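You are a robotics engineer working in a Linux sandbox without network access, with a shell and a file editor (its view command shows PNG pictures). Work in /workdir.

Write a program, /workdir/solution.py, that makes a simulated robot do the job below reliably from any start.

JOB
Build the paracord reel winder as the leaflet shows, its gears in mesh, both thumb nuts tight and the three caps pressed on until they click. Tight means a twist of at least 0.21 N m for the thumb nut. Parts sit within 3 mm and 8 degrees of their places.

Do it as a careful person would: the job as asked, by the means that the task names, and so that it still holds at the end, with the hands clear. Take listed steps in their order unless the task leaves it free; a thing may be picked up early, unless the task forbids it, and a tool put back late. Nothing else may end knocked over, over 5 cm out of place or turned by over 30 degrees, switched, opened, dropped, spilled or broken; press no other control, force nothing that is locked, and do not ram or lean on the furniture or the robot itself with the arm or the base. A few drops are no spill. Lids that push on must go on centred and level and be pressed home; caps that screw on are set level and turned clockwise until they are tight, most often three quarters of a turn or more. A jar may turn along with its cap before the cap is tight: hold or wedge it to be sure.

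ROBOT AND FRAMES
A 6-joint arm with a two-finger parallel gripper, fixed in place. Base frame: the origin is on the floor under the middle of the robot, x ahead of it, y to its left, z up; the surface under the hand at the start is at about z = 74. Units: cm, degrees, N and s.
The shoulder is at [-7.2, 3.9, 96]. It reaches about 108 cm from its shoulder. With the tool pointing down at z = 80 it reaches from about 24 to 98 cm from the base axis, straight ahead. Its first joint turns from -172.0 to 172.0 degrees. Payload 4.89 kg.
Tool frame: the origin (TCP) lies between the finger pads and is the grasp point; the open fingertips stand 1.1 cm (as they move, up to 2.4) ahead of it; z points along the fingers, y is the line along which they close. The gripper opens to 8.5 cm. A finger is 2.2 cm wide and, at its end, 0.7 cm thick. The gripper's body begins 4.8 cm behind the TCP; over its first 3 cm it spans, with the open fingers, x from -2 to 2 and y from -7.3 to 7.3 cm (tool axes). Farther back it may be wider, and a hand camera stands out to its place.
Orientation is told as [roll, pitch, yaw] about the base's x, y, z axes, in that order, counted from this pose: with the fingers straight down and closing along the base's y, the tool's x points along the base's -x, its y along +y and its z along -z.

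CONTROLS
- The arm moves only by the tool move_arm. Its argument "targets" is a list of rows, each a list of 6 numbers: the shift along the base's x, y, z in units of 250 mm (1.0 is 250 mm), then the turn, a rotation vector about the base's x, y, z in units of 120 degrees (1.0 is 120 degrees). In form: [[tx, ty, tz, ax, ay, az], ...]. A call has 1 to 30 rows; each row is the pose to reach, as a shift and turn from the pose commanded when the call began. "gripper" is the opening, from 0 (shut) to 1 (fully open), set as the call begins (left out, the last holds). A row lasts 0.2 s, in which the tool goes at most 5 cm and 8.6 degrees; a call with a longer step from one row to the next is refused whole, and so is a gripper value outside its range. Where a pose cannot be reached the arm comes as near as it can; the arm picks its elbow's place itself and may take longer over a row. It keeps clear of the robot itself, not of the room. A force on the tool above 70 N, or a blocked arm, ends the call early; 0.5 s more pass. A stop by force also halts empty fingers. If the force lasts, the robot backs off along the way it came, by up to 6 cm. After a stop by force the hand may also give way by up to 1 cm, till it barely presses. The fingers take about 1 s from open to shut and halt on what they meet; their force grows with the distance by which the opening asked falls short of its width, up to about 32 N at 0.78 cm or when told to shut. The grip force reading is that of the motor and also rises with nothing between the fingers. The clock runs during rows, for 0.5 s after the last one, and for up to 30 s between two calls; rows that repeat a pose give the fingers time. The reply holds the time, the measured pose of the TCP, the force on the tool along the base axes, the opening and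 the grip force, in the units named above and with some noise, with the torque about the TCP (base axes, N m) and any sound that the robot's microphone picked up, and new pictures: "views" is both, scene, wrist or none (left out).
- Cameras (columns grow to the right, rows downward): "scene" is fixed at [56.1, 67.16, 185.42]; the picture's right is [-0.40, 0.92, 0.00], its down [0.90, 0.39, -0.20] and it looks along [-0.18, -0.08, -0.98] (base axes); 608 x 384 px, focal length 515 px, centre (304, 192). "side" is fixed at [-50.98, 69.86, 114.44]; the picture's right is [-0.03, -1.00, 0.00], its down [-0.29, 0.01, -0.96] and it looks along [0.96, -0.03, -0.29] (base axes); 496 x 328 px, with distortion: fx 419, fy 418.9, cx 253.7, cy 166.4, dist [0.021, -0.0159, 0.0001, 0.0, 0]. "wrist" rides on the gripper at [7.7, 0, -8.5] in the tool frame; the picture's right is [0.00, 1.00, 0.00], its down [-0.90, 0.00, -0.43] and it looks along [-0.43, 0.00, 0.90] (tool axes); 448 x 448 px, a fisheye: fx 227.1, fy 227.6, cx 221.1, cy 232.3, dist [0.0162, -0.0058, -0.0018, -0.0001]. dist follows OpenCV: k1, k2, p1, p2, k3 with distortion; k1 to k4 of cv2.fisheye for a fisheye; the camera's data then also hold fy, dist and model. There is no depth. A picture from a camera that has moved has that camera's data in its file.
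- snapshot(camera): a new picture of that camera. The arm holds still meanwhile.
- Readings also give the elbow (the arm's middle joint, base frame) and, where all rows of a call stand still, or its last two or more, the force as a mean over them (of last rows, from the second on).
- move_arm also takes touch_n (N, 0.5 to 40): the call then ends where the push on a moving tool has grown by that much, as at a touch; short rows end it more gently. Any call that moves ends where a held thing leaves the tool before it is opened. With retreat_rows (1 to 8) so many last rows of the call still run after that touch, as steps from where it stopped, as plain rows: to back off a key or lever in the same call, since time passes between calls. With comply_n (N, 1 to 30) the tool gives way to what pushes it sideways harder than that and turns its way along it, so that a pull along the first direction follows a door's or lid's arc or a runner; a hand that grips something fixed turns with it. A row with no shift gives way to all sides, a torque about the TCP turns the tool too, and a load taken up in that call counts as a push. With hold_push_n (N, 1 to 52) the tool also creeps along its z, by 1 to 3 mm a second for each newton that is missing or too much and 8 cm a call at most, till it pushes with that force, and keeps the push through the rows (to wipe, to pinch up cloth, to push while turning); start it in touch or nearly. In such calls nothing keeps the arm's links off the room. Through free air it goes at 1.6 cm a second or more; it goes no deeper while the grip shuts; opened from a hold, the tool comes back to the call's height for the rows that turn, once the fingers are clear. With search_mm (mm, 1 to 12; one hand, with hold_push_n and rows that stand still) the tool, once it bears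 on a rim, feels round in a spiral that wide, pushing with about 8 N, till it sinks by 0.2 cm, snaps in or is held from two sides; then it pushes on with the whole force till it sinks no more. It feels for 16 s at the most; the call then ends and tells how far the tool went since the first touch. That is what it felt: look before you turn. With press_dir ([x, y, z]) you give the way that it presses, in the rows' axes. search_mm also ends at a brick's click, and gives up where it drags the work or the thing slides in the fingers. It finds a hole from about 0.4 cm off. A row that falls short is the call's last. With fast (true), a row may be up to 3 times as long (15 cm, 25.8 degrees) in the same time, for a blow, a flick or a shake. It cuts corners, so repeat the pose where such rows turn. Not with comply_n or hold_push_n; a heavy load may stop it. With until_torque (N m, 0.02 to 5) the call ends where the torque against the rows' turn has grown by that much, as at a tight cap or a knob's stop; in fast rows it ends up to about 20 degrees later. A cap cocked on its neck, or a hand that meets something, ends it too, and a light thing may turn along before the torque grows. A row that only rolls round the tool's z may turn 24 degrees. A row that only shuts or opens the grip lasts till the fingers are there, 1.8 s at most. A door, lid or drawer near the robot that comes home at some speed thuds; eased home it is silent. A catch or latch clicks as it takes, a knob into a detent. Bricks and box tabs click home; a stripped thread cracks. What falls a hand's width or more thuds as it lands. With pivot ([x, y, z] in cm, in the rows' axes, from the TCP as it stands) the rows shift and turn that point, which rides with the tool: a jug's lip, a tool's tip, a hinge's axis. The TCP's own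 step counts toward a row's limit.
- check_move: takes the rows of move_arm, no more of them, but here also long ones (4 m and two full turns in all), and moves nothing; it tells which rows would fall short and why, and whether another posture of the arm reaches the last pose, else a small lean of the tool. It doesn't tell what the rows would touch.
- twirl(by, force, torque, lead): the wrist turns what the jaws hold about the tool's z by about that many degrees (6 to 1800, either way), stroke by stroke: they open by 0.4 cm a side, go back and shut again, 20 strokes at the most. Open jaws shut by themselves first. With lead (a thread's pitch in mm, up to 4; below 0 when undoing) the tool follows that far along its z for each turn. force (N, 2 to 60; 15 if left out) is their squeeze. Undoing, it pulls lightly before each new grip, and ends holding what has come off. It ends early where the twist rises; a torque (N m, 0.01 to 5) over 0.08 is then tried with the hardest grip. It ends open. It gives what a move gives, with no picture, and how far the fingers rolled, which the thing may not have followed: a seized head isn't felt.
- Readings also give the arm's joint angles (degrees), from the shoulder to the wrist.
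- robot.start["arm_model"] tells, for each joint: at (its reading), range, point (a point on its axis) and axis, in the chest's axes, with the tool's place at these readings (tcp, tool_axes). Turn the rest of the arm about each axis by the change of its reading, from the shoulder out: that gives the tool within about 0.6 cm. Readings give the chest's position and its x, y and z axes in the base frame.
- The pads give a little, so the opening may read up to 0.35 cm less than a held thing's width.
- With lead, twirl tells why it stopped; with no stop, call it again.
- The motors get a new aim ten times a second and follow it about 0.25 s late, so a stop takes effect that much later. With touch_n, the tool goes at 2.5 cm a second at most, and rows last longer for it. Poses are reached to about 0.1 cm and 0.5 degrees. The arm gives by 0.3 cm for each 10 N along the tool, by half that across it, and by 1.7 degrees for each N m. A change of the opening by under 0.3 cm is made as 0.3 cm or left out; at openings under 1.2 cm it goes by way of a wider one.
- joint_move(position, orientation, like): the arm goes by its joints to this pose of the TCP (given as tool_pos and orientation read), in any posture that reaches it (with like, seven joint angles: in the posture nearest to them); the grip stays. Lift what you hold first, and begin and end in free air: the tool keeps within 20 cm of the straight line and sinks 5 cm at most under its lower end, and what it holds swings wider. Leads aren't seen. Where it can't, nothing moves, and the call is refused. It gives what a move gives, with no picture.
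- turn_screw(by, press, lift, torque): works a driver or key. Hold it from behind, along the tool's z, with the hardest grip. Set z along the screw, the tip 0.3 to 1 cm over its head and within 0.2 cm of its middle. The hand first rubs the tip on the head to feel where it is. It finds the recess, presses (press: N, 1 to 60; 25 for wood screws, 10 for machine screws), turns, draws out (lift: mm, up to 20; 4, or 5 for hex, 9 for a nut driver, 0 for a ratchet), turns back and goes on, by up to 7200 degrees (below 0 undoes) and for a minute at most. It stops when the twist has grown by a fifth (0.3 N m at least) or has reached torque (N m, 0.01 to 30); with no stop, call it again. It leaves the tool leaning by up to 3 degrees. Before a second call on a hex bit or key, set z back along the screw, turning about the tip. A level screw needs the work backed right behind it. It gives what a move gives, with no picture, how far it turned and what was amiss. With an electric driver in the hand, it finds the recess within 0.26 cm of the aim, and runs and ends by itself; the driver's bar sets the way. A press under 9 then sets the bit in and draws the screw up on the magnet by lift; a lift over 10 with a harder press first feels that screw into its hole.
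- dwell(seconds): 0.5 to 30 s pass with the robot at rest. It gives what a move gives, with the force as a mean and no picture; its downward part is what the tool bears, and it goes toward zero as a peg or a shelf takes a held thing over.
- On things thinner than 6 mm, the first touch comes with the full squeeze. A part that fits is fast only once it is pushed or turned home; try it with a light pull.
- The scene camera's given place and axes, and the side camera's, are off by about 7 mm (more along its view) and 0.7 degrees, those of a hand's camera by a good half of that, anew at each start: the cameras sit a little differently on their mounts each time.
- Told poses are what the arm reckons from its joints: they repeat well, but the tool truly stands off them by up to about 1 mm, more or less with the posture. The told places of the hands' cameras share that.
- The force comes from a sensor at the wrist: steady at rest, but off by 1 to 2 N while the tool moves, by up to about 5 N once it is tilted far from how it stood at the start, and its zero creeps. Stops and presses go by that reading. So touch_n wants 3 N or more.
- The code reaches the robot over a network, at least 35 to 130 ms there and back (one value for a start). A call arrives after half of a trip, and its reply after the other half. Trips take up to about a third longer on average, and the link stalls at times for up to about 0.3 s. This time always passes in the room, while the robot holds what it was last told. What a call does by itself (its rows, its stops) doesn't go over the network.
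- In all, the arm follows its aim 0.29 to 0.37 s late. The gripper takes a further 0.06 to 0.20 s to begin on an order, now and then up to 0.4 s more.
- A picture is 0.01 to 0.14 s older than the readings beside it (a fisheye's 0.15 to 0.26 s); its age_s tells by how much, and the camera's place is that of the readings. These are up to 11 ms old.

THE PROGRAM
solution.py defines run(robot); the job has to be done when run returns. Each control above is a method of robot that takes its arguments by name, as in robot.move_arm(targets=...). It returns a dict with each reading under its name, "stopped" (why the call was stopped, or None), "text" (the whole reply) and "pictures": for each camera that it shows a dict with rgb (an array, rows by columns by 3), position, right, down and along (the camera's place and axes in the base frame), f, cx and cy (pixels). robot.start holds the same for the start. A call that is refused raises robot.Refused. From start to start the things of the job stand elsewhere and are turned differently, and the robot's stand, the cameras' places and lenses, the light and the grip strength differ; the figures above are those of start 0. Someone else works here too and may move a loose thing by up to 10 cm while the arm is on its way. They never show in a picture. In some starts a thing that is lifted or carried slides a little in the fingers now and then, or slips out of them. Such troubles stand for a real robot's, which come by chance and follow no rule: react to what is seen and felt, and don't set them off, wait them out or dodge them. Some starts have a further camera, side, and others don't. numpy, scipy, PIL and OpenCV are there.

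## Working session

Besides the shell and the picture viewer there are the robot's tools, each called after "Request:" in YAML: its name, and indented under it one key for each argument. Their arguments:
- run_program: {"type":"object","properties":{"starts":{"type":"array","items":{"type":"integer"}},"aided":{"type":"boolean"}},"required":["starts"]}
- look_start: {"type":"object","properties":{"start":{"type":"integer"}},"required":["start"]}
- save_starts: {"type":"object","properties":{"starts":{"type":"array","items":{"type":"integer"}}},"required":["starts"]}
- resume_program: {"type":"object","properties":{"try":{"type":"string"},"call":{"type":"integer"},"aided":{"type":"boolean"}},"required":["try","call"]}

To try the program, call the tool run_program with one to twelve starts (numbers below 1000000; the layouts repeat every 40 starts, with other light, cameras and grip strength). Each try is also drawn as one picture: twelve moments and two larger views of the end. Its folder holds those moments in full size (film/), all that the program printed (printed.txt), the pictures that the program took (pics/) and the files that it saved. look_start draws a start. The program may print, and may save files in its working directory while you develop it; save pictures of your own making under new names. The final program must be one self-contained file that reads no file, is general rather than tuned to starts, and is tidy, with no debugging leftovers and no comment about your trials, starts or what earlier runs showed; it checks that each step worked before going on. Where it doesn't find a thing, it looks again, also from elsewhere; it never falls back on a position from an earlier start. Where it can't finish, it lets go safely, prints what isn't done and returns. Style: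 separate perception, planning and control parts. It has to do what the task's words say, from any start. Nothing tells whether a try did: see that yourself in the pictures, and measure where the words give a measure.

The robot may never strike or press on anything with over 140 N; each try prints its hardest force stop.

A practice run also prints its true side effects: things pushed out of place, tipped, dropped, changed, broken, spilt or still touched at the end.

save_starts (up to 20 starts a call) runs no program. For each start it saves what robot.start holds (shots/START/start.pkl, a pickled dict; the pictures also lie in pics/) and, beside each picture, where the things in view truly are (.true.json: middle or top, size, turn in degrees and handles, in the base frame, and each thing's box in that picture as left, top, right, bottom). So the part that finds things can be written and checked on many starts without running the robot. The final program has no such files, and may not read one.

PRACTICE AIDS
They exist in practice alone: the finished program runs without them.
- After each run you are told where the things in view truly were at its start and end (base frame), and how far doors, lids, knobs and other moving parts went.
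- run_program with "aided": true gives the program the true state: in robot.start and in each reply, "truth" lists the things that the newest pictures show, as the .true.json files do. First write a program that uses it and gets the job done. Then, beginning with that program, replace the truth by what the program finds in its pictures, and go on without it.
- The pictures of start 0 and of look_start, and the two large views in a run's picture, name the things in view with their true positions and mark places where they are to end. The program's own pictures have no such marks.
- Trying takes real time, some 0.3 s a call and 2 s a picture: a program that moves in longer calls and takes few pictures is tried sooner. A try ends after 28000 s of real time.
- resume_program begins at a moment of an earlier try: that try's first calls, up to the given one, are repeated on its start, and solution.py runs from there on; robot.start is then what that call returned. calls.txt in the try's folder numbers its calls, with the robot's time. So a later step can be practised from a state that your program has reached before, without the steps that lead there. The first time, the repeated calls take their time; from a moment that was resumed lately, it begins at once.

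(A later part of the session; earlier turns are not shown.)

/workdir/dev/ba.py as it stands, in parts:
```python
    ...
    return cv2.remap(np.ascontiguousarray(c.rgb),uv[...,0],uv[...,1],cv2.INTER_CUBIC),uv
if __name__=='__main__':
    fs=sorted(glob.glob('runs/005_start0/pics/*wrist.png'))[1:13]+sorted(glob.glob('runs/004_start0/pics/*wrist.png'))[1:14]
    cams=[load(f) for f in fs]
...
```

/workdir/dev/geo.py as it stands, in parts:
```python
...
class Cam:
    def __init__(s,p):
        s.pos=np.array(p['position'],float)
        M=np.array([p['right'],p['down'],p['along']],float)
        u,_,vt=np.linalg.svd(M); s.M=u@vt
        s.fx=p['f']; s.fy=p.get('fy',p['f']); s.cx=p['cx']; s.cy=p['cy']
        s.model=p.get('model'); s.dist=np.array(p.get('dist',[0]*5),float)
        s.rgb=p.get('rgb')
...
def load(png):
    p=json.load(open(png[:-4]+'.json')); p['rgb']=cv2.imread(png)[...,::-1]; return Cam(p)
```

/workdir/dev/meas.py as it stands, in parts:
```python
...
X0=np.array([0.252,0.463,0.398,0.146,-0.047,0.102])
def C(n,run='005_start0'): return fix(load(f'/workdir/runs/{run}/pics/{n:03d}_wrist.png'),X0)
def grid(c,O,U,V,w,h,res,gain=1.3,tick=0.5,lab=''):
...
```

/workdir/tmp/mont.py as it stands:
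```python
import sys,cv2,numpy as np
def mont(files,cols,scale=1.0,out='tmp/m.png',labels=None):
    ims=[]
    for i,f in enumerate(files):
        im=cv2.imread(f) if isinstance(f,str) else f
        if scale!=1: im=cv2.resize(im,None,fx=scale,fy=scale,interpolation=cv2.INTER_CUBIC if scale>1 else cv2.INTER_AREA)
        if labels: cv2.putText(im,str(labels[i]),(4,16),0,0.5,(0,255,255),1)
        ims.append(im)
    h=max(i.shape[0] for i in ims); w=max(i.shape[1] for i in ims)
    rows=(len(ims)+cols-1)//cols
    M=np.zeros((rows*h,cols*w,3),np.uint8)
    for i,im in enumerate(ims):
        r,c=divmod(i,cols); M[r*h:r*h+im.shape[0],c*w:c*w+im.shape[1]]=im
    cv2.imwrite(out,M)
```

View /workdir/tmp/m2.png

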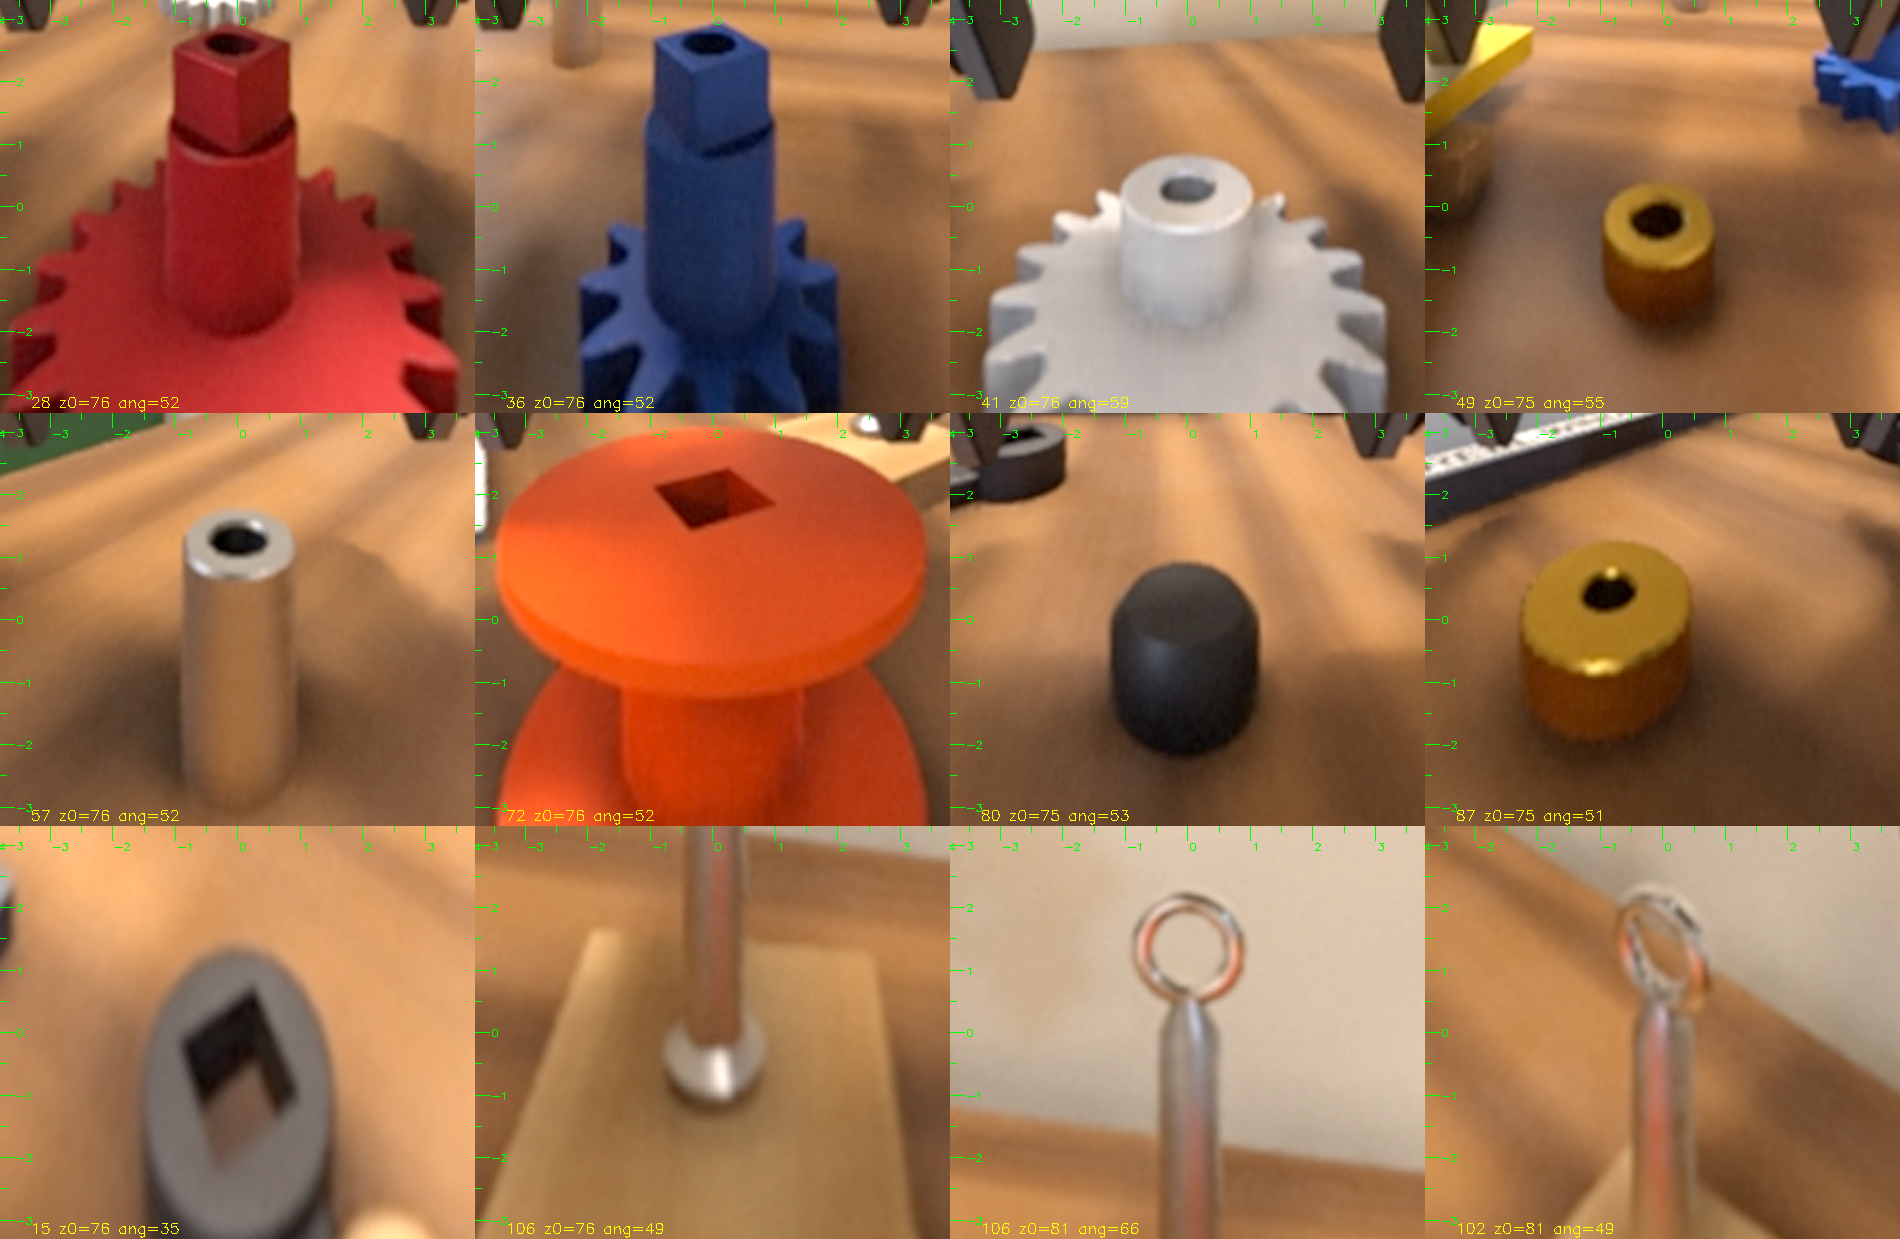

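```bash
cd /workdir; mkdir -p src; cat > src/10_geometry.py <<'E'
# ----------------------------------------------------------------------------------------------
# Geometry helpers.  Lengths are in cm, angles in degrees, poses are 4x4 matrices.
# ----------------------------------------------------------------------------------------------

UP = np.array([0.0, 0.0, 1.0])
TOOL_DOWN = np.diag([-1.0, 1.0, -1.0])


def rotation(vector):
    return Rotation.from_rotvec(vector, degrees=True).as_matrix()


def rotation_vector(matrix):
    return Rotation.from_matrix(matrix).as_rotvec(degrees=True)


def pose(position=(0, 0, 0), axes=None):
    result = np.eye(4)
    result[:3, 3] = position
    if axes is not None:
        result[:3, :3] = axes
    return result


def upright(x, y, z, yaw=0.0):
    return pose((x, y, z), rotation((0, 0, yaw)))


def tool_axes(yaw, lean=0.0):
    """Fingers down, pointing `lean` degrees towards the heading `yaw`; the camera is behind."""
    return rotation((0, 0, yaw)) @ rotation((0, -lean, 0)) @ TOOL_DOWN


def inverse(frame):
    return pose(-frame[:3, 3] @ frame[:3, :3], frame[:3, :3].T)


def carry(frame, points):
    return np.asarray(points, float) @ frame[:3, :3].T + frame[:3, 3]


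def shifted(frame, shift):
    return pose(frame[:3, 3] + shift, frame[:3, :3])


def turned(frame, vector, about=None):
    about = frame[:3, 3] if about is None else np.asarray(about, float)
    turn = rotation(vector)
    return pose(about + turn @ (frame[:3, 3] - about), turn @ frame[:3, :3])


def yaw_of(frame):
    """Heading of a frame, read from its y axis (which a lean of the tool leaves level)."""
    return math.degrees(math.atan2(-frame[0, 1], frame[1, 1]))


def tilt_of(frame):
    return math.degrees(math.acos(min(1.0, abs(frame[2, 2]))))


def heading(yaw):
    return np.array([math.cos(math.radians(yaw)), math.sin(math.radians(yaw)), 0.0])


def bearing(vector):
    return math.degrees(math.atan2(vector[1], vector[0]))


def wrap(angle, period=360.0):
    return (angle + period / 2) % period - period / 2


def gap(a, b):
    """Distance between two points, seen from above."""
    return math.hypot(a[0] - b[0], a[1] - b[1])
E
cat > src/20_camera.py <<'E'
# ----------------------------------------------------------------------------------------------
# Perception: cameras and the fitting of edge models to pictures
# ----------------------------------------------------------------------------------------------


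def sample(image, pixels):
    """Bilinear look-up of an image at an array of (column, row) places."""
    flat = np.asarray(pixels, np.float32).reshape(-1, 2)
    padded = np.zeros((-(-len(flat) // 1024) * 1024, 2), np.float32)
    padded[:len(flat)] = flat
    values = cv2.remap(image, padded.reshape(-1, 1024, 2), None, cv2.INTER_LINEAR,
                       borderMode=cv2.BORDER_REPLICATE)
    return values.reshape(len(padded), -1)[:len(flat)].reshape(pixels.shape[:-1] + image.shape[2:])


class View:
    """One picture with its camera; for the hand camera also the tool's pose and opening."""

    def __init__(self, picture, tool=None, opening=0.0, mount=np.zeros(6)):
        self.rgb = np.ascontiguousarray(picture["rgb"])
        self.tone = 100.0 * (self.rgb.astype(np.float32) / 255.0 + 0.02) ** 0.7
        left, _, right = np.linalg.svd([picture["right"], picture["down"], picture["along"]])
        self.told = pose(picture["position"], (left @ right).T)
        self.focal = np.array([picture["f"], picture.get("fy", picture["f"])])
        self.centre = np.array([picture["cx"], picture["cy"]])
        self.fisheye = picture.get("model") == "fisheye"
        self.dist = np.array(picture.get("dist", np.zeros(5)), float)
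        self.tool, self.opening = tool, opening
        self.slopes = None
        self.frame = self.told
        self.remount(mount)

    def remount(self, mount):
        """Corrects the told place by a shift and a turn in the camera's own axes."""
        self.frame = self.told @ pose(mount[:3], rotation(mount[3:]))

    @property
    def eye(self):
        return self.frame[:3, 3]

    def _stretch(self, square):
        """The lens' radial scale at this squared angle (fisheye) or squared radius."""
        k = self.dist if self.fisheye else (*self.dist[:2], self.dist[4], 0.0)
        return 1 + square * (k[0] + square * (k[1] + square * (k[2] + square * k[3])))

    def project(self, points):
        local = (points - self.eye) @ self.frame[:3, :3]
        radius = np.maximum(np.hypot(local[..., 0], local[..., 1]), 1e-9)
        if self.fisheye:
            off_axis = np.arctan2(radius, local[..., 2])
            stretch = self._stretch(np.minimum(off_axis, 1.3) ** 2)
        else:
            off_axis = radius / np.maximum(local[..., 2], 1e-3)
            stretch = self._stretch(np.minimum(off_axis, 1.0) ** 2)
        return local[..., :2] * (off_axis * stretch / radius)[..., None] * self.focal + self.centre

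    def rays(self, pixels):
        flat = (np.asarray(pixels, float) - self.centre) / self.focal
        seen = np.maximum(np.hypot(flat[..., 0], flat[..., 1]), 1e-9)
        off_axis = seen
        for _ in range(5):
            off_axis = seen / self._stretch(off_axis ** 2)
        angle = off_axis if self.fisheye else np.arctan(off_axis)
        local = np.concatenate([flat * (np.sin(angle) / seen)[..., None], np.cos(angle)[..., None]], -1)
        return local @ self.frame[:3, :3].T

    def on_level(self, pixels, z):
        rays = self.rays(pixels)
        return self.eye + rays * ((z - self.eye[2]) / np.minimum(rays[..., 2], -1e-3))[..., None]

    def shows(self, points, margin=4):
        """Which points lie in the picture and are not behind the gripper."""
        pixels = self.project(points)
        size = np.array(self.rgb.shape[1::-1])
        inside = np.all((pixels > margin) & (pixels < size - 1 - margin), -1)
        if self.tool is None:
            return inside
        inside &= np.linalg.norm(pixels - self.centre, axis=-1) < FISHEYE_RADIUS - margin
        to_tool = inverse(self.tool)
        eye, local = carry(to_tool, self.eye), carry(to_tool, points)
        for low, high in gripper_blocks(self.opening, 0.03 * margin):
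            inside &= ~behind_block(eye, local, low, high)
        return inside

    def edge_strength(self, pixels, normals):
        """How sharply the colour changes across the given normals."""
        if self.slopes is None:
            smooth = cv2.GaussianBlur(self.tone, (0, 0), 0.7)
            self.slopes = [cv2.Sobel(smooth, cv2.CV_32F, *order, scale=1 / 8) for order in ((1, 0), (0, 1))]
        by_column, by_row = (sample(slope, pixels) for slope in self.slopes)
        nx, ny = normals[..., :1], normals[..., 1:]
        across = np.linalg.norm(by_column * nx + by_row * ny, axis=-1)
        along = np.linalg.norm(by_row * nx - by_column * ny, axis=-1)
        return np.maximum(across - along, 0.0)

    def nearest_edges(self, pixels, normals, reach):
        """Offset (px) along each normal to the best edge within reach, and that edge's strength."""
        steps = np.arange(-reach - 1.0, reach + 1.01, 0.5)
        tangents = normals[:, ::-1] * (1, -1)
        line = pixels[:, None] + steps[:, None] * normals[:, None]
        profile = sum(sample(self.tone, line + side * tangents[:, None]) for side in (-0.7, 0, 0.7)) / 3
        slope = np.linalg.norm(profile[:, 3:] - profile[:, :-3], axis=-1) / 1.5
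        places = (steps[3:] + steps[:-3]) / 2
        before, here, after = slope[:, :-2], slope[:, 1:-1], slope[:, 2:]
        peaks = (here >= before) & (here > after)
        merit = peaks * np.sqrt(here) * np.exp(-(places[1:-1] / reach) ** 2)
        pick = np.arange(len(pixels)), merit.argmax(1)
        bend = np.minimum(before[pick] - 2 * here[pick] + after[pick], -1e-6)
        offset = places[1:-1][pick[1]] + np.clip(0.25 * (before[pick] - after[pick]) / bend, -0.25, 0.25)
        return offset, here[pick] * peaks[pick]


def behind_block(eye, points, low, high):
    """Which points are hidden from the eye by an axis-parallel block."""
    way = points - eye
    way = np.where(np.abs(way) < 1e-9, 1e-9, way)
    first, second = (np.asarray(low) - eye) / way, (np.asarray(high) - eye) / way
    enter = np.maximum(np.minimum(first, second).max(-1), 0.0)
    return enter < np.minimum(np.maximum(first, second).min(-1), 1.0)


def behind_drum(eye, points, x, y, radius, bottom, top):
    """Which points are hidden from the eye by an upright cylinder."""
    way, start = points - eye, eye[:2] - (x, y)
    a = np.maximum(way[..., 0] ** 2 + way[..., 1] ** 2, 1e-12)
    b = way[..., :2] @ start
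    root = b * b - a * (start @ start - radius ** 2)
    half = np.sqrt(np.maximum(root, 0.0))
    rise = np.where(np.abs(way[..., 2]) < 1e-9, 1e-9, way[..., 2])
    first, second = (bottom - eye[2]) / rise, (top - eye[2]) / rise
    enter = np.maximum(np.maximum((-b - half) / a, np.minimum(first, second)), 0.0)
    leave = np.minimum(np.minimum((-b + half) / a, np.maximum(first, second)), 1.0)
    return (root > 0) & (enter < leave)


class Shape:
    """The edges of a thing and the solids that hide them, with z = 0 at its foot."""

    def __init__(self, spacing=0.12):
        self.spacing = spacing
        self.edges = np.zeros((0, 7))    # point, tangent, weight
        self.drums, self.blocks = [], []

    def _add(self, points, tangents, weight):
        self.edges = np.vstack([self.edges, np.column_stack([points, tangents, np.full(len(points), weight)])])
        return self

    def ring(self, radius, z, x=0.0, y=0.0, weight=1.0):
        count = max(12, int(2 * math.pi * radius / self.spacing))
        angle = np.arange(count) * 2 * math.pi / count
        cos, sin, zero = np.cos(angle), np.sin(angle), np.zeros(count)
        return self._add(np.c_[x + radius * cos, y + radius * sin, zero + z], np.c_[-sin, cos, zero], weight)

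    def line(self, start, end, weight=1.0):
        way = np.subtract(end, start)
        length = np.linalg.norm(way)
        count = max(1, int(length / self.spacing))
        points = start + (np.arange(count)[:, None] + 1) / (count + 1) * way
        return self._add(points, np.tile(way / length, (count, 1)), weight)

    def frame(self, x0, x1, y0, y1, z, weight=1.0):
        corners = [(x0, y0, z), (x1, y0, z), (x1, y1, z), (x0, y1, z)]
        for index in range(4):
            self.line(corners[index - 1], corners[index], weight)
        return self

    def drum(self, radius, bottom, top, x=0.0, y=0.0, weight=1.0):
        """A solid upright cylinder; its two sides count as edges with this weight."""
        self.drums.append((x, y, radius, bottom, top, weight))
        return self

    def block(self, x0, x1, y0, y1, bottom, top):
        self.blocks.append((np.array([x0, y0, bottom]), np.array([x1, y1, top])))
        return self

    def hides(self, eye, points, grow):
        hidden = np.zeros(points.shape[:-1], bool)
        for x, y, radius, bottom, top, _ in self.drums:
            hidden |= behind_drum(eye, points, x, y, radius + grow, bottom - grow, top + grow)
        for low, high in self.blocks:
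            hidden |= behind_block(eye, points, low - grow, high + grow)
        return hidden

    def visible(self, eye):
        """The edges seen from this point of the thing's own frame."""
        sides = Shape(self.spacing)
        for x, y, radius, bottom, top, weight in self.drums:
            distance = gap(eye, (x, y))
            if weight and distance > radius + 0.25 * (eye[2] - top):
                for sign in (-1, 1):
                    angle = bearing(eye[:2] - (x, y)) + sign * math.degrees(math.acos(radius / distance))
                    foot = np.array([x, y, bottom]) + radius * heading(angle)
                    sides.line(foot, foot + (top - bottom) * UP, weight)
        edges = np.vstack([self.edges, sides.edges])
        return edges[~self.hides(eye, edges[:, :3], -0.02)]


def edges_in_view(shape, frame, view, screens=()):
    """The shape's edges that this view shows; screens are (shape, pose) pairs that may hide them."""
    edges = shape.visible(carry(inverse(frame), view.eye))
    points = carry(frame, edges[:, :3])
    keep = view.shows(points)
    for screen, place in screens:
        back = inverse(place)
        keep &= ~screen.hides(carry(back, view.eye), carry(back, points), 0.1)
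    return edges[keep]


def outline(edges, frame, view):
    """Pixels and unit normals of these edges in the view."""
    pixels = view.project(carry(frame, edges[:, :3]))
    along = view.project(carry(frame, edges[:, :3] + 0.01 * edges[:, 3:6])) - pixels
    along /= np.maximum(np.linalg.norm(along, axis=1, keepdims=True), 1e-9)
    return pixels, along[:, ::-1] * (1, -1)


def align(shape, views, place, spread, reaches=(3, 2, 1.5, 1.5), screens=()):
    """Draws a shape onto the edges in the views.

    place(values, view) gives the shape's pose (and may move the view's camera); the values start
    at zero and are expected within `spread`.  Returns them with the share of edges that were found.
    """
    spread = np.asarray(spread, float)
    values, support = np.zeros(len(spread)), 0.0
    for reach in reaches:
        rows, misses, weights, total = [], [], [], 0.0
        for view in views:
            frame = place(values, view)
            edges = edges_in_view(shape, frame, view, screens)
            if len(edges) < 6:
                continue
            pixels, normals = outline(edges, frame, view)
            offset, strength = view.nearest_edges(pixels, normals, reach)
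            moved = [view.project(carry(place(values + step, view), edges[:, :3]))
                     for step in 1e-3 * np.eye(len(values))]
            rows.append(np.einsum("kij,ij->ik", np.array(moved) - pixels, normals) * 1e3)
            misses.append(offset)
            weights.append(edges[:, 6] * np.clip((strength - 0.8) / 3.0, 0.0, 1.0))
            total += edges[:, 6].sum()
        if not rows:
            return values, 0.0
        rows, misses, weights = np.vstack(rows), np.concatenate(misses), np.concatenate(weights)
        step = np.zeros(len(values))
        for scale in (1.0, 0.6, 0.35, 0.3):
            trust = weights / (1 + ((misses - rows @ step) / (scale * reach)) ** 2)
            step = np.linalg.solve(rows.T @ (rows * trust[:, None]) + np.diag(1 / spread ** 2),
                                   rows.T @ (misses * trust) - values / spread ** 2)
        values = values + step
        support = float(weights[np.abs(misses - rows @ step) < 0.8].sum() / total)
    return values, support
E
cat > src/00_head.py <<'E'
"""Builds the paracord reel winder as its leaflet shows."""

import math

import cv2
import numpy as np
from scipy.spatial.transform import Rotation


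E
cat > src/15_gripper.py <<'E'
FISHEYE_RADIUS = 236


def finger_reach(opening):
    """How far the fingertips stand ahead of the TCP at this opening."""
    return -3.3 + math.sqrt(5.715 ** 2 - (opening / 2 - 0.6) ** 2)


def gripper_blocks(opening, grow=0.0):
    """The gripper as blocks (low corner, high corner) in the tool frame."""
    tip, half = finger_reach(opening), opening / 2
    blocks = [((-2.0, -4.5, -7.8), (2.0, 4.5, -4.8)), ((-3.8, -4.5, -14.0), (3.8, 4.5, -7.8))]
    for inner, outer, width, back, front in ((half, half + 0.8, 1.1, tip - 3.8, tip),
                                             (half + 0.7, half + 1.5, 0.8, tip - 3.8, tip - 1.0),
                                             (half * 0.6, half + 3.2, 1.9, -7.8, tip - 3.7)):
        blocks.append(((-width, inner, back), (width, outer, front)))
        blocks.append(((-width, -outer, back), (width, -inner, front)))
    return [(np.array(low) - grow, np.array(high) + grow) for low, high in blocks]


E
cat > dev/lib.py <<'E'
import glob,json,pickle,sys,os
sys.path.insert(0,'/workdir/tmp')
from mont import mont
_src=''.join(open(f).read()+'\n\n' for f in sorted(glob.glob('/workdir/src/*.py')))
open('/workdir/tmp/_all.py','w').write(_src)
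exec(compile(_src,'/workdir/tmp/_all.py','exec'))
np.set_printoptions(precision=3,suppress=True,linewidth=160)
CAM_IN_TOOL=pose([7.687,0,-8.4],np.array([[0,1,0],[-0.9028,0,-0.4301],[-0.4301,0,0.9028]]).T)
def V(png,mount=np.zeros(6),opening=8.5):
    p=json.load(open(png[:-4]+'.json')); p['rgb']=cv2.imread(png)[...,::-1]
    v=View(p,None,opening,mount)
    if 'wrist' in png: v.tool=v.told@inverse(CAM_IN_TOOL)
    return v
def draw(view,items,centre=None,size=60,zoom=6,lab='',screens=()):
    c=view.project(np.array(centre,float)) if centre is not None else view.centre
    x0,y0=c[0]-size,c[1]-size
    M=np.array([[zoom,0,-x0*zoom],[0,zoom,-y0*zoom]])
    im=cv2.warpAffine(np.ascontiguousarray(view.rgb[...,::-1]),M,(int(2*size*zoom),)*2,flags=cv2.INTER_CUBIC)
    im=(255*(im/255.)**0.7).astype(np.uint8)
    for shape,fr in items:
        e=edges_in_view(shape,fr,view,screens)
        if len(e)==0: continue
        for p in view.project(carry(fr,e[:,:3])):
            cv2.circle(im,(int((p[0]-x0)*zoom*4),int((p[1]-y0)*zoom*4)),4,(0,255,0),-1,cv2.LINE_AA,2)
    cv2.putText(im,lab,(4,14),0,0.45,(0,255,255))
    return im
E
cat > dev/dims.py <<'E'
from lib import *
from scipy.optimize import least_squares
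M0=np.array([0.252,0.463,0.398,-0.146,0.047,-0.102])
def W(n,m=None,run='005_start0'): return V(f'/workdir/runs/{run}/pics/{n:03d}_wrist.png',M0 if m is None else m)
class Fixed(Shape):
    pass
def fitdims(build,d0,views,p0,free_mount=False,reaches=(4,3,2,1.5,1.5,1.5),spread=0.3,mount=None,fixed=(),perview=0):
    names=list(d0); x0=np.array([d0[k] for k in names]+list(p0)+list(M0 if mount is None else mount)+[0,0]*len(views),float); n=len(names)
    sp=np.array([1e-5 if k in fixed else spread for k in names]+[1,1,1e-5 if 'z' in fixed else 0.3,3]+([0.5]*6 if free_mount else [1e-5]*6)+[perview+1e-6]*2*len(views))
    def mk(x): return build(**dict(zip(names,x[:n]))),upright(*x[n:n+4])
    x=x0.copy()
    for reach in reaches:
        J=[];E=[];Wt=[]
        for iv,v in enumerate(views):
            def off(x): return np.array([x[n+10+2*iv],x[n+11+2*iv],0])
            v.remount(x[n+4:n+10]); s,fr=mk(x); fr=shifted(fr,off(x)); e=edges_in_view(s,fr,v)
            if len(e)<5: continue
            px,nr=outline(e,fr,v); o,st=v.nearest_edges(px,nr,reach); cols=[]
            from scipy.spatial import cKDTree
            for k in range(len(x)):
                if sp[k]<1e-4 or (k>=n+10 and (k-n-10)//2!=iv): cols.append(np.zeros(len(e))); continue
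                y=x.copy(); y[k]+=1e-5; v.remount(y[n+4:n+10]); s2,f2=mk(y); f2=shifted(f2,off(y))
                e2=s2.visible(carry(inverse(f2),v.eye)); d,i=cKDTree(e2[:,:3]).query(e[:,:3])
                c=np.sum((v.project(carry(f2,e2[i,:3]))-px)*nr,1)/1e-5; c[d>1e-4]=0; cols.append(c)
            J.append(np.array(cols).T);E.append(o);Wt.append(e[:,6]*np.clip((st-0.8)/3,0,1))
        J=np.vstack(J);E=np.concatenate(E);Wt=np.concatenate(Wt); s=np.zeros(len(x))
        for sc in (1,.6,.35,.3):
            t=Wt/(1+((E-J@s)/(sc*reach))**2); H=J.T@(J*t[:,None])+np.diag(1/sp**2)
            s=np.linalg.solve(H,J.T@(E*t)-(x-x0)/sp**2)
        x+=s
    sd=np.sqrt(np.diag(np.linalg.inv(H)))
    print({k:(round(x[i].item(),3),round(sd[i].item(),3)) for i,k in enumerate(names)},'pose',x[n:n+4],'mount',x[n+4:n+10],'rms',np.sqrt(np.sum(t*(E-J@s)**2)/t.sum()).round(3))
    if perview: print(x[n+10:].reshape(-1,2).T)
    for v in views: v.remount(x[n+4:n+10])
    return mk(x),x[n+4:n+10]
if __name__=='__main__':
    def base(L,Wd,T,l0,l1,l2,l3,s0,s1,s2,p0,p1,p2,p3,p4,h0,h1,h2,h3,r,rs,rt,lz):
        s=Shape(0.2501).frame(-L,L,-Wd,Wd,T).block(-L,L,-Wd,Wd,0,T).frame(l0,l1,l2,l3,T+lz)
        s.spacing=0.1201; s.frame(s0,s1,-s2,s2,T)
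        for p,h,q in ((p0,h0,rs),(p1,h1,r),(p2,h2,r),(p3,h3,r),(p4,h0,rs)):
            s.ring(rt,h,p).drum(q,T,h-0.1,p)
        return s
    views=[W(n) for n in (3,4,6,7,9,10,12,13,15,16,17,20,61,110)]+[W(n,run='004_start0') for n in (13,14,16,22)]
    (s,fr),m=fitdims(base,dict(L=15.25,Wd=4.5,T=1.2,l0=-7.3,l1=3.85,l2=-4.35,l3=-3.1,s0=13.2,s1=13.7,s2=0.63,p0=-12.95,p1=-7.35,p2=-1.6,p3=3.0,p4=9.45,h0=6.7,h1=7.9,h2=6.8,h3=10.8,r=0.4,rs=0.45,rt=0.33,lz=0.02),views,[41.9,59.9,74,-45],True,fixed=('z',))
    mont([draw(v,[(s,fr)],fr[:3,3]+[0,0,3],150,2) for v in views[:12:2]],3,1,'/workdir/tmp/m.png')
E
cd dev; time python3 dims.py
```

```text
{'L': (15.234, 0.005), 'Wd': (4.477, 0.002), 'T': (1.249, 0.008), 'l0': (-7.294, 0.013), 'l1': (3.781, 0.013), 'l2': (-4.382, 0.006), 'l3': (-3.038, 0.005), 's0': (13.201, 0.012), 's1': (13.662, 0.011), 's2': (0.642, 0.013), 'p0': (-12.948, 0.008), 'p1': (-7.365, 0.007), 'p2': (-1.585, 0.007), 'p3': (2.973, 0.006), 'p4': (9.444, 0.007), 'h0': (6.721, 0.014), 'h1': (8.143, 0.019), 'h2': (6.784, 0.02), 'h3': (10.792, 0.018), 'r': (0.373, 0.002), 'rs': (0.373, 0.002), 'rt': (0.274, 0.004), 'lz': (0.045, 0.009)} pose [ 41.901  59.898  74.    -45.044] mount [ 0.226  0.477  0.43  -0.081  0.108 -0.068] rms 0.301
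real	0m13.331s
user	0m13.742s
sys	0m0.313s
```

View /workdir/tmp/m.png

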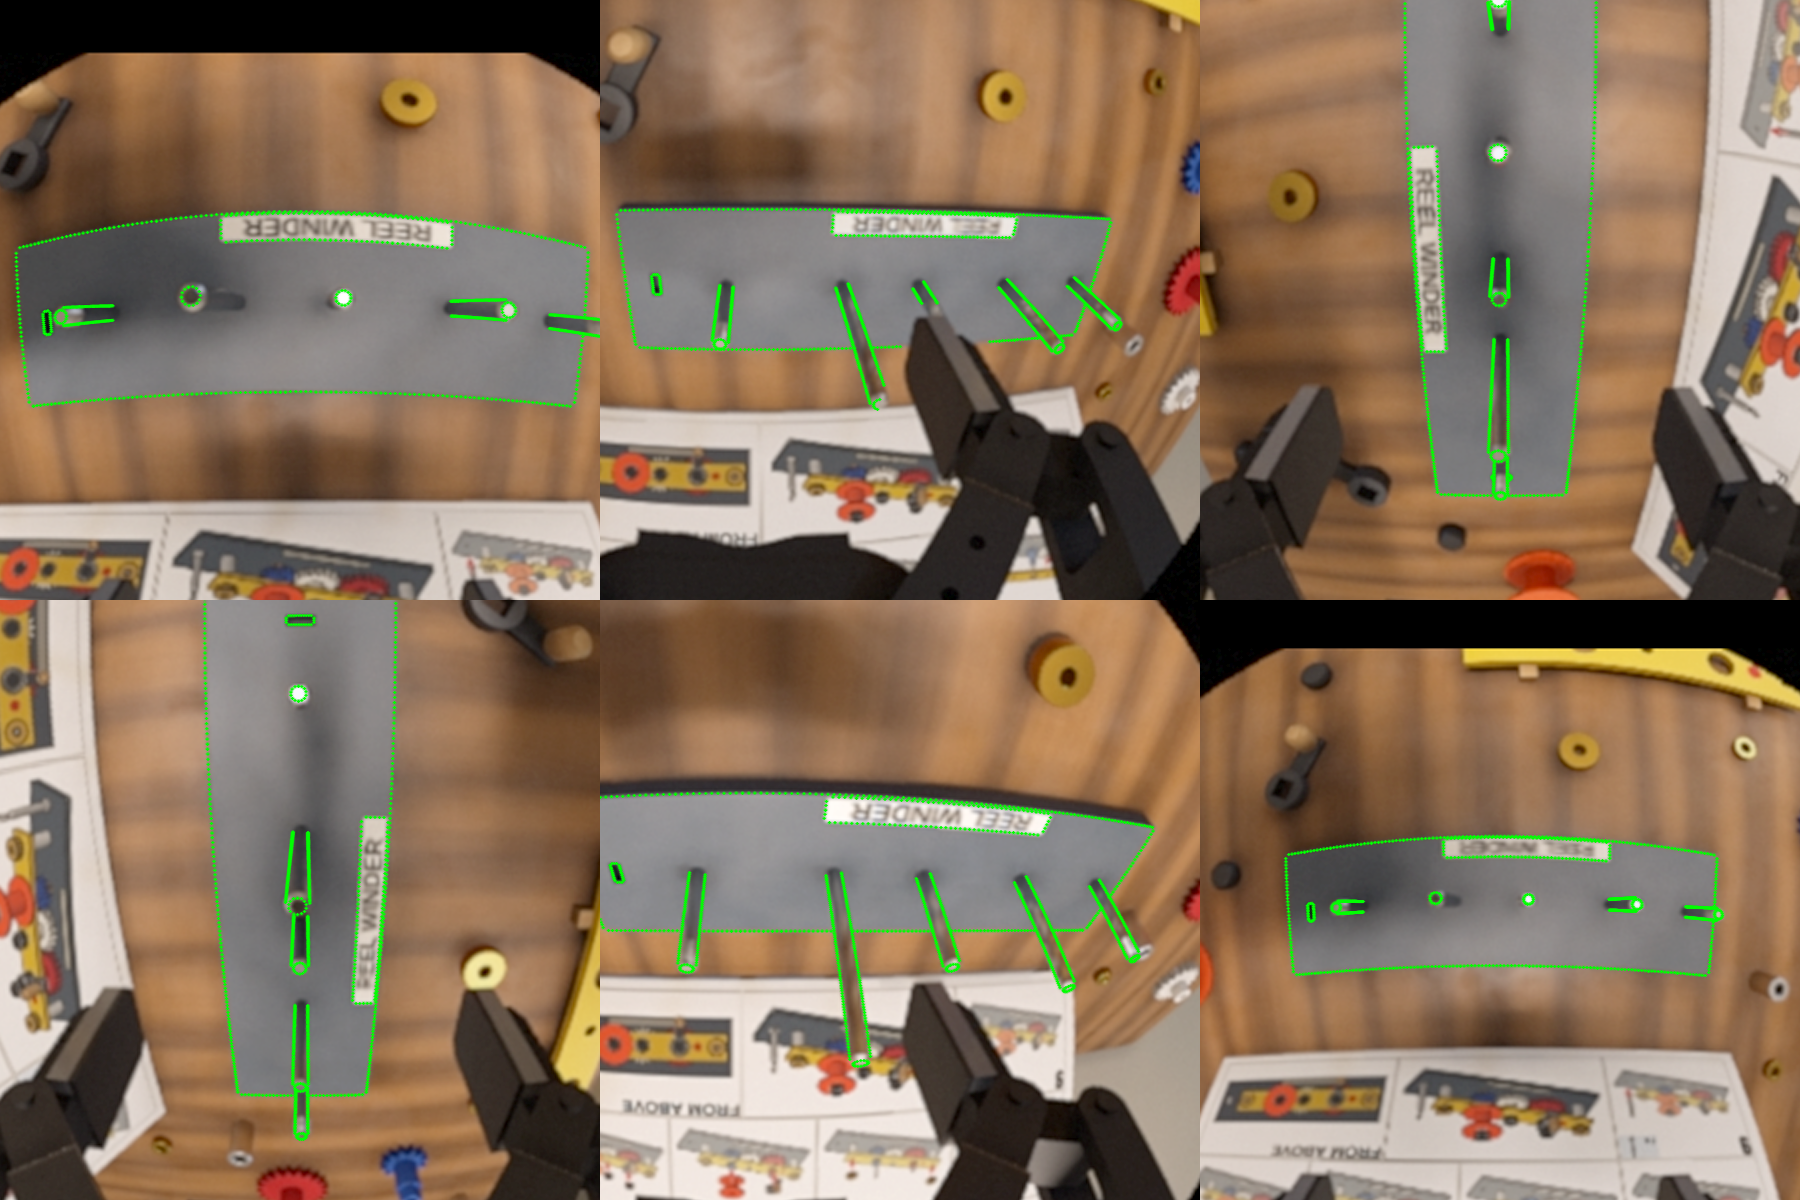

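```bash
cd /workdir/dev; cat > dims2.py <<'E'
from dims import *
M1=np.array([0.226,0.477,0.43,-0.081,0.108,-0.068])
ims=[]
def go(name,build,d0,ns,p0,size=50,**k):
    print(name); vs=[W(n,M1) for n in ns]
    (s,fr),_=fitdims(build,d0,vs,p0,mount=M1,perview=0.05,**k)
    for v in vs[:2]: ims.append(draw(v,[(s,fr)],fr[:3,3]+[0,0,1.5],size,150/size,name))
def tube(R,Rt,r,h): return Shape(0.1001).ring(Rt,h).ring(r,h).ring(R,0).drum(R,0,h-0.05)
go('bush',tube,dict(R=0.9,Rt=0.87,r=0.44,h=0.9),(45,49,4,95),[19.5,62.8,74,0],35)
go('pillar',tube,dict(R=0.9,Rt=0.87,r=0.44,h=3.4),(53,57,45,32),[7.2,72.3,74,0],45)
go('nut',tube,dict(R=1.3,Rt=1.27,r=0.42,h=1.1),(84,87,4,13,16),[30.2,54.9,74,0],45)
def cap(R,Rt,h,h2): return Shape(0.1001).ring(Rt,h).ring(R,h2).ring(R,0).drum(R,0,h2).drum(Rt,h2,h,weight=0)
go('cap',cap,dict(R=1.2,Rt=1.0,h=1.4,h2=1.1),(76,80),[37.8,36.6,74,0],45)
def teeth(s,n,r0,r1,w0,w1,z):
    for k in range(n):
        f=upright(0,0,0,360*k/n)
        for sg in (-1,1): s.line(carry(f,(r0,sg*w0,z)),carry(f,(r1,sg*w1,z)))
        s.line(carry(f,(r1,-w1,z)),carry(f,(r1,w1,z)),0.3)
    return s
def gear(n):
    def b(r0,r1,w0,w1,t,R,h1,q,h,r):
        s=teeth(Shape(0.1201),n,r0,r1,w0,w1,t).drum(R,t,h1).ring(R,h1).ring(r,h)
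        if n!=18: s.frame(-q,q,-q,q,h).block(-q,q,-q,q,h1,h)
        return s
    return b
go('large',gear(20),dict(r0=2.7,r1=3.25,w0=0.25,w1=0.07,t=1.0,R=1.0,h1=3.4,q=0.67,h=4.7,r=0.44),(24,28),[22.3,80.9,74,123],80,fixed=('r0',))
go('small',gear(12),dict(r0=1.5,r1=2.05,w0=0.25,w1=0.07,t=1.0,R=1.0,h1=3.4,q=0.67,h=4.7,r=0.44),(32,36),[18.1,71.4,74,90],80,fixed=('r0',))
go('middle',gear(18),dict(r0=2.4,r1=2.95,w0=0.25,w1=0.07,t=1.0,R=1.0,h1=2.4,q=0.67,h=2.4,r=0.44),(41,24,28),[25.9,96.1,74,-149],80,fixed=('r0',))
def reel(R,h,t,q,c,t0): return Shape(0.1201).ring(R,h).ring(R,h-t).ring(R,t0).ring(R,0).frame(-q,q,-q,q,h).drum(R,h-t,h).drum(R,0,t0).drum(c,t0,h-t)
go('reel',reel,dict(R=3.1,h=4.1,t=0.35,q=0.72,c=1.4,t0=0.35),(69,72,17),[63.1,43.4,74,136],100)
def crank(R,h,q,w,t,L,k,kr,kh,kt):
    s=Shape(0.1201).ring(R,h).ring(R,0).drum(R,0,h).frame(-q,q,-q,q,h).drum(kr,t,kh-0.2,-k).ring(kt,kh,-k).block(-L,-1,-w,w,0,t)
    for sg in (-1,1): s.line((-1.4,sg*w,t),(-L,sg*w,t)).line((-1.4,sg*w,0),(-L,sg*w,0))
    return s
go('crank',crank,dict(R=1.53,h=1.4,q=0.72,w=0.7,t=0.5,L=4.3,k=3.9,kr=0.7,kh=4.0,kt=0.5),(15,20,12,6,7),[45.98,42.2,74,15],70)
def plate(L,Wd,h,p0,p1,p2,p3,p4,r,r2,R,d,dr):
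    s=Shape(0.1501).frame(-L,L,-Wd,Wd,h).block(-L,L,-Wd,Wd,0,h).ring(dr,h,d)
    for p,q in ((p0,r),(p1,R),(p2,r2),(p3,R),(p4,r)): s.ring(q,h,p)
    return s
go('plate',plate,dict(L=12.8,Wd=2,h=0.8,p0=-11.15,p1=-5.6,p2=0.15,p3=4.7,p4=11.15,r=0.44,r2=0.44,R=1.1,d=-8.4,dr=0.57),(91,95,99,4),[20.3,52.8,75.2,-43],150)
def block(q,h,c,ch,r,rh,rr,rz):
    return Shape(0.1501).frame(-q,q,-q,q,h).block(-q,q,-q,q,0,h).ring(c,ch).drum(r,ch,rh).drum(c,h,ch)
go('guide',block,dict(q=2.5,h=1.5,c=0.8,ch=1.8,r=0.48,rh=7.0,rr=0.8,rz=8.4),(102,106,69),[74.5,40.7,74,-38],90,fixed=('rr','rz','rh'))
mont(ims,6,1,'/workdir/tmp/m.png')
E
time python3 dims2.py
```

```text
bush
{'R': (0.883, 0.01), 'Rt': (0.851, 0.007), 'r': (0.423, 0.01), 'h': (0.813, 0.029)} pose [19.458 62.766 73.996  0.   ] mount [ 0.226  0.477  0.43  -0.081  0.108 -0.068] rms 0.306
[[-0.004  0.005  0.006 -0.006]
 [-0.003 -0.014  0.022 -0.004]]
pillar
{'R': (0.892, 0.007), 'Rt': (0.891, 0.006), 'r': (0.43, 0.008), 'h': (3.309, 0.026)} pose [ 7.231 72.267 73.972 -0.001] mount [ 0.226  0.477  0.43  -0.081  0.108 -0.068] rms 0.314
[[-0.01  -0.008  0.011  0.007]
 [ 0.025  0.009 -0.023 -0.01 ]]
nut
{'R': (1.198, 0.016), 'Rt': (1.287, 0.01), 'r': (0.518, 0.01), 'h': (1.085, 0.06)} pose [30.215 54.968 74.016 -0.001] mount [ 0.226  0.477  0.43  -0.081  0.108 -0.068] rms 0.468
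[[-0.012  0.005 -0.029 -0.025  0.061]
 [ 0.006  0.029 -0.036  0.007 -0.006]]
cap
{'R': (1.17, 0.008), 'Rt': (0.958, 0.008), 'h': (1.302, 0.024), 'h2': (0.993, 0.03)} pose [37.805 36.645 74.005  0.   ] mount [ 0.226  0.477  0.43  -0.081  0.108 -0.068] rms 0.207
[[-0.002  0.002]
 [-0.009  0.01 ]]
large
{'r0': (2.7, 0.0), 'r1': (3.257, 0.027), 'w0': (0.256, 0.011), 'w1': (0.111, 0.011), 't': (0.916, 0.152), 'R': (0.982, 0.009), 'h1': (3.47, 0.15), 'q': (0.669, 0.008), 'h': (4.649, 0.15), 'r': (0.43, 0.009)} pose [ 22.256  80.972  73.935 122.552] mount [ 0.226  0.477  0.43  -0.081  0.108 -0.068] rms 0.313
[[ 0.005 -0.005]
 [-0.025  0.026]]
small
{'r0': (1.5, 0.0), 'r1': (2.032, 0.029), 'w0': (0.24, 0.014), 'w1': (0.101, 0.015), 't': (0.937, 0.152), 'R': (1.025, 0.009), 'h1': (3.51, 0.151), 'q': (0.635, 0.009), 'h': (4.63, 0.15), 'r': (0.433, 0.009)} pose [18.092 71.382 73.977 90.427] mount [ 0.226  0.477  0.43  -0.081  0.108 -0.068] rms 0.314
[[ 0.013 -0.013]
 [ 0.009 -0.009]]
middle
{'r0': (2.4, 0.0), 'r1': (2.99, 0.021), 'w0': (0.263, 0.011), 'w1': (0.128, 0.012), 't': (0.954, 0.15), 'R': (1.069, 0.008), 'h1': (2.356, 0.15), 'q': (0.67, 0.3), 'h': (2.353, 0.15), 'r': (0.389, 0.014)} pose [  25.945   96.141   73.863 -148.888] mount [ 0.226  0.477  0.43  -0.081  0.108 -0.068] rms 0.295
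[[ 0.043 -0.025 -0.018]
 [ 0.024 -0.028  0.004]]
reel
{'R': (3.117, 0.006), 'h': (4.035, 0.022), 't': (0.286, 0.009), 'q': (0.723, 0.006), 'c': (1.428, 0.012), 't0': (0.216, 0.021)} pose [ 63.134  43.388  73.928 136.336] mount [ 0.226  0.477  0.43  -0.081  0.108 -0.068] rms 0.25
[[ 0.006  0.02  -0.026]
 [ 0.013  0.028 -0.041]]
crank
{'R': (1.529, 0.007), 'h': (1.376, 0.027), 'q': (0.71, 0.008), 'w': (0.748, 0.01), 't': (0.728, 0.034), 'L': (4.3, 0.3), 'k': (3.778, 0.014), 'kr': (0.812, 0.008), 'kh': (3.956, 0.033), 'kt': (0.517, 0.009)} pose [45.952 42.183 73.998 15.195] mount [ 0.226  0.477  0.43  -0.081  0.108 -0.068] rms 0.25
[[-0.002  0.005 -0.011 -0.     0.008]
 [ 0.014 -0.005 -0.007 -0.021  0.018]]
plate
{'L': (12.836, 0.016), 'Wd': (2.026, 0.003), 'h': (0.745, 0.212), 'p0': (-11.2, 0.024), 'p1': (-5.592, 0.014), 'p2': (0.175, 0.017), 'p3': (4.74, 0.015), 'p4': (11.209, 0.027), 'r': (0.406, 0.01), 'r2': (0.438, 0.01), 'R': (1.102, 0.005), 'd': (-8.41, 0.019), 'dr': (0.555, 0.01)} pose [ 20.245  52.737  75.145 -42.902] mount [ 0.226  0.477  0.43  -0.081  0.108 -0.068] rms 0.168
[[-0.004  0.     0.     0.004]
 [-0.03   0.017 -0.008  0.021]]
guide
{'q': (2.805, 0.022), 'h': (1.425, 0.177), 'c': (0.786, 0.015), 'ch': (1.83, 0.177), 'r': (0.465, 0.008), 'rh': (7.0, 0.0), 'rr': (0.8, 0.0), 'rz': (8.4, 0.0)} pose [ 74.473  40.698  73.955 -37.775] mount [ 0.226  0.477  0.43  -0.081  0.108 -0.068] rms 0.236
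[[ 0.01   0.003 -0.013]
 [ 0.013 -0.013 -0.001]]
real	0m6.272s
user	0m7.513s
sys	0m0.128s
```

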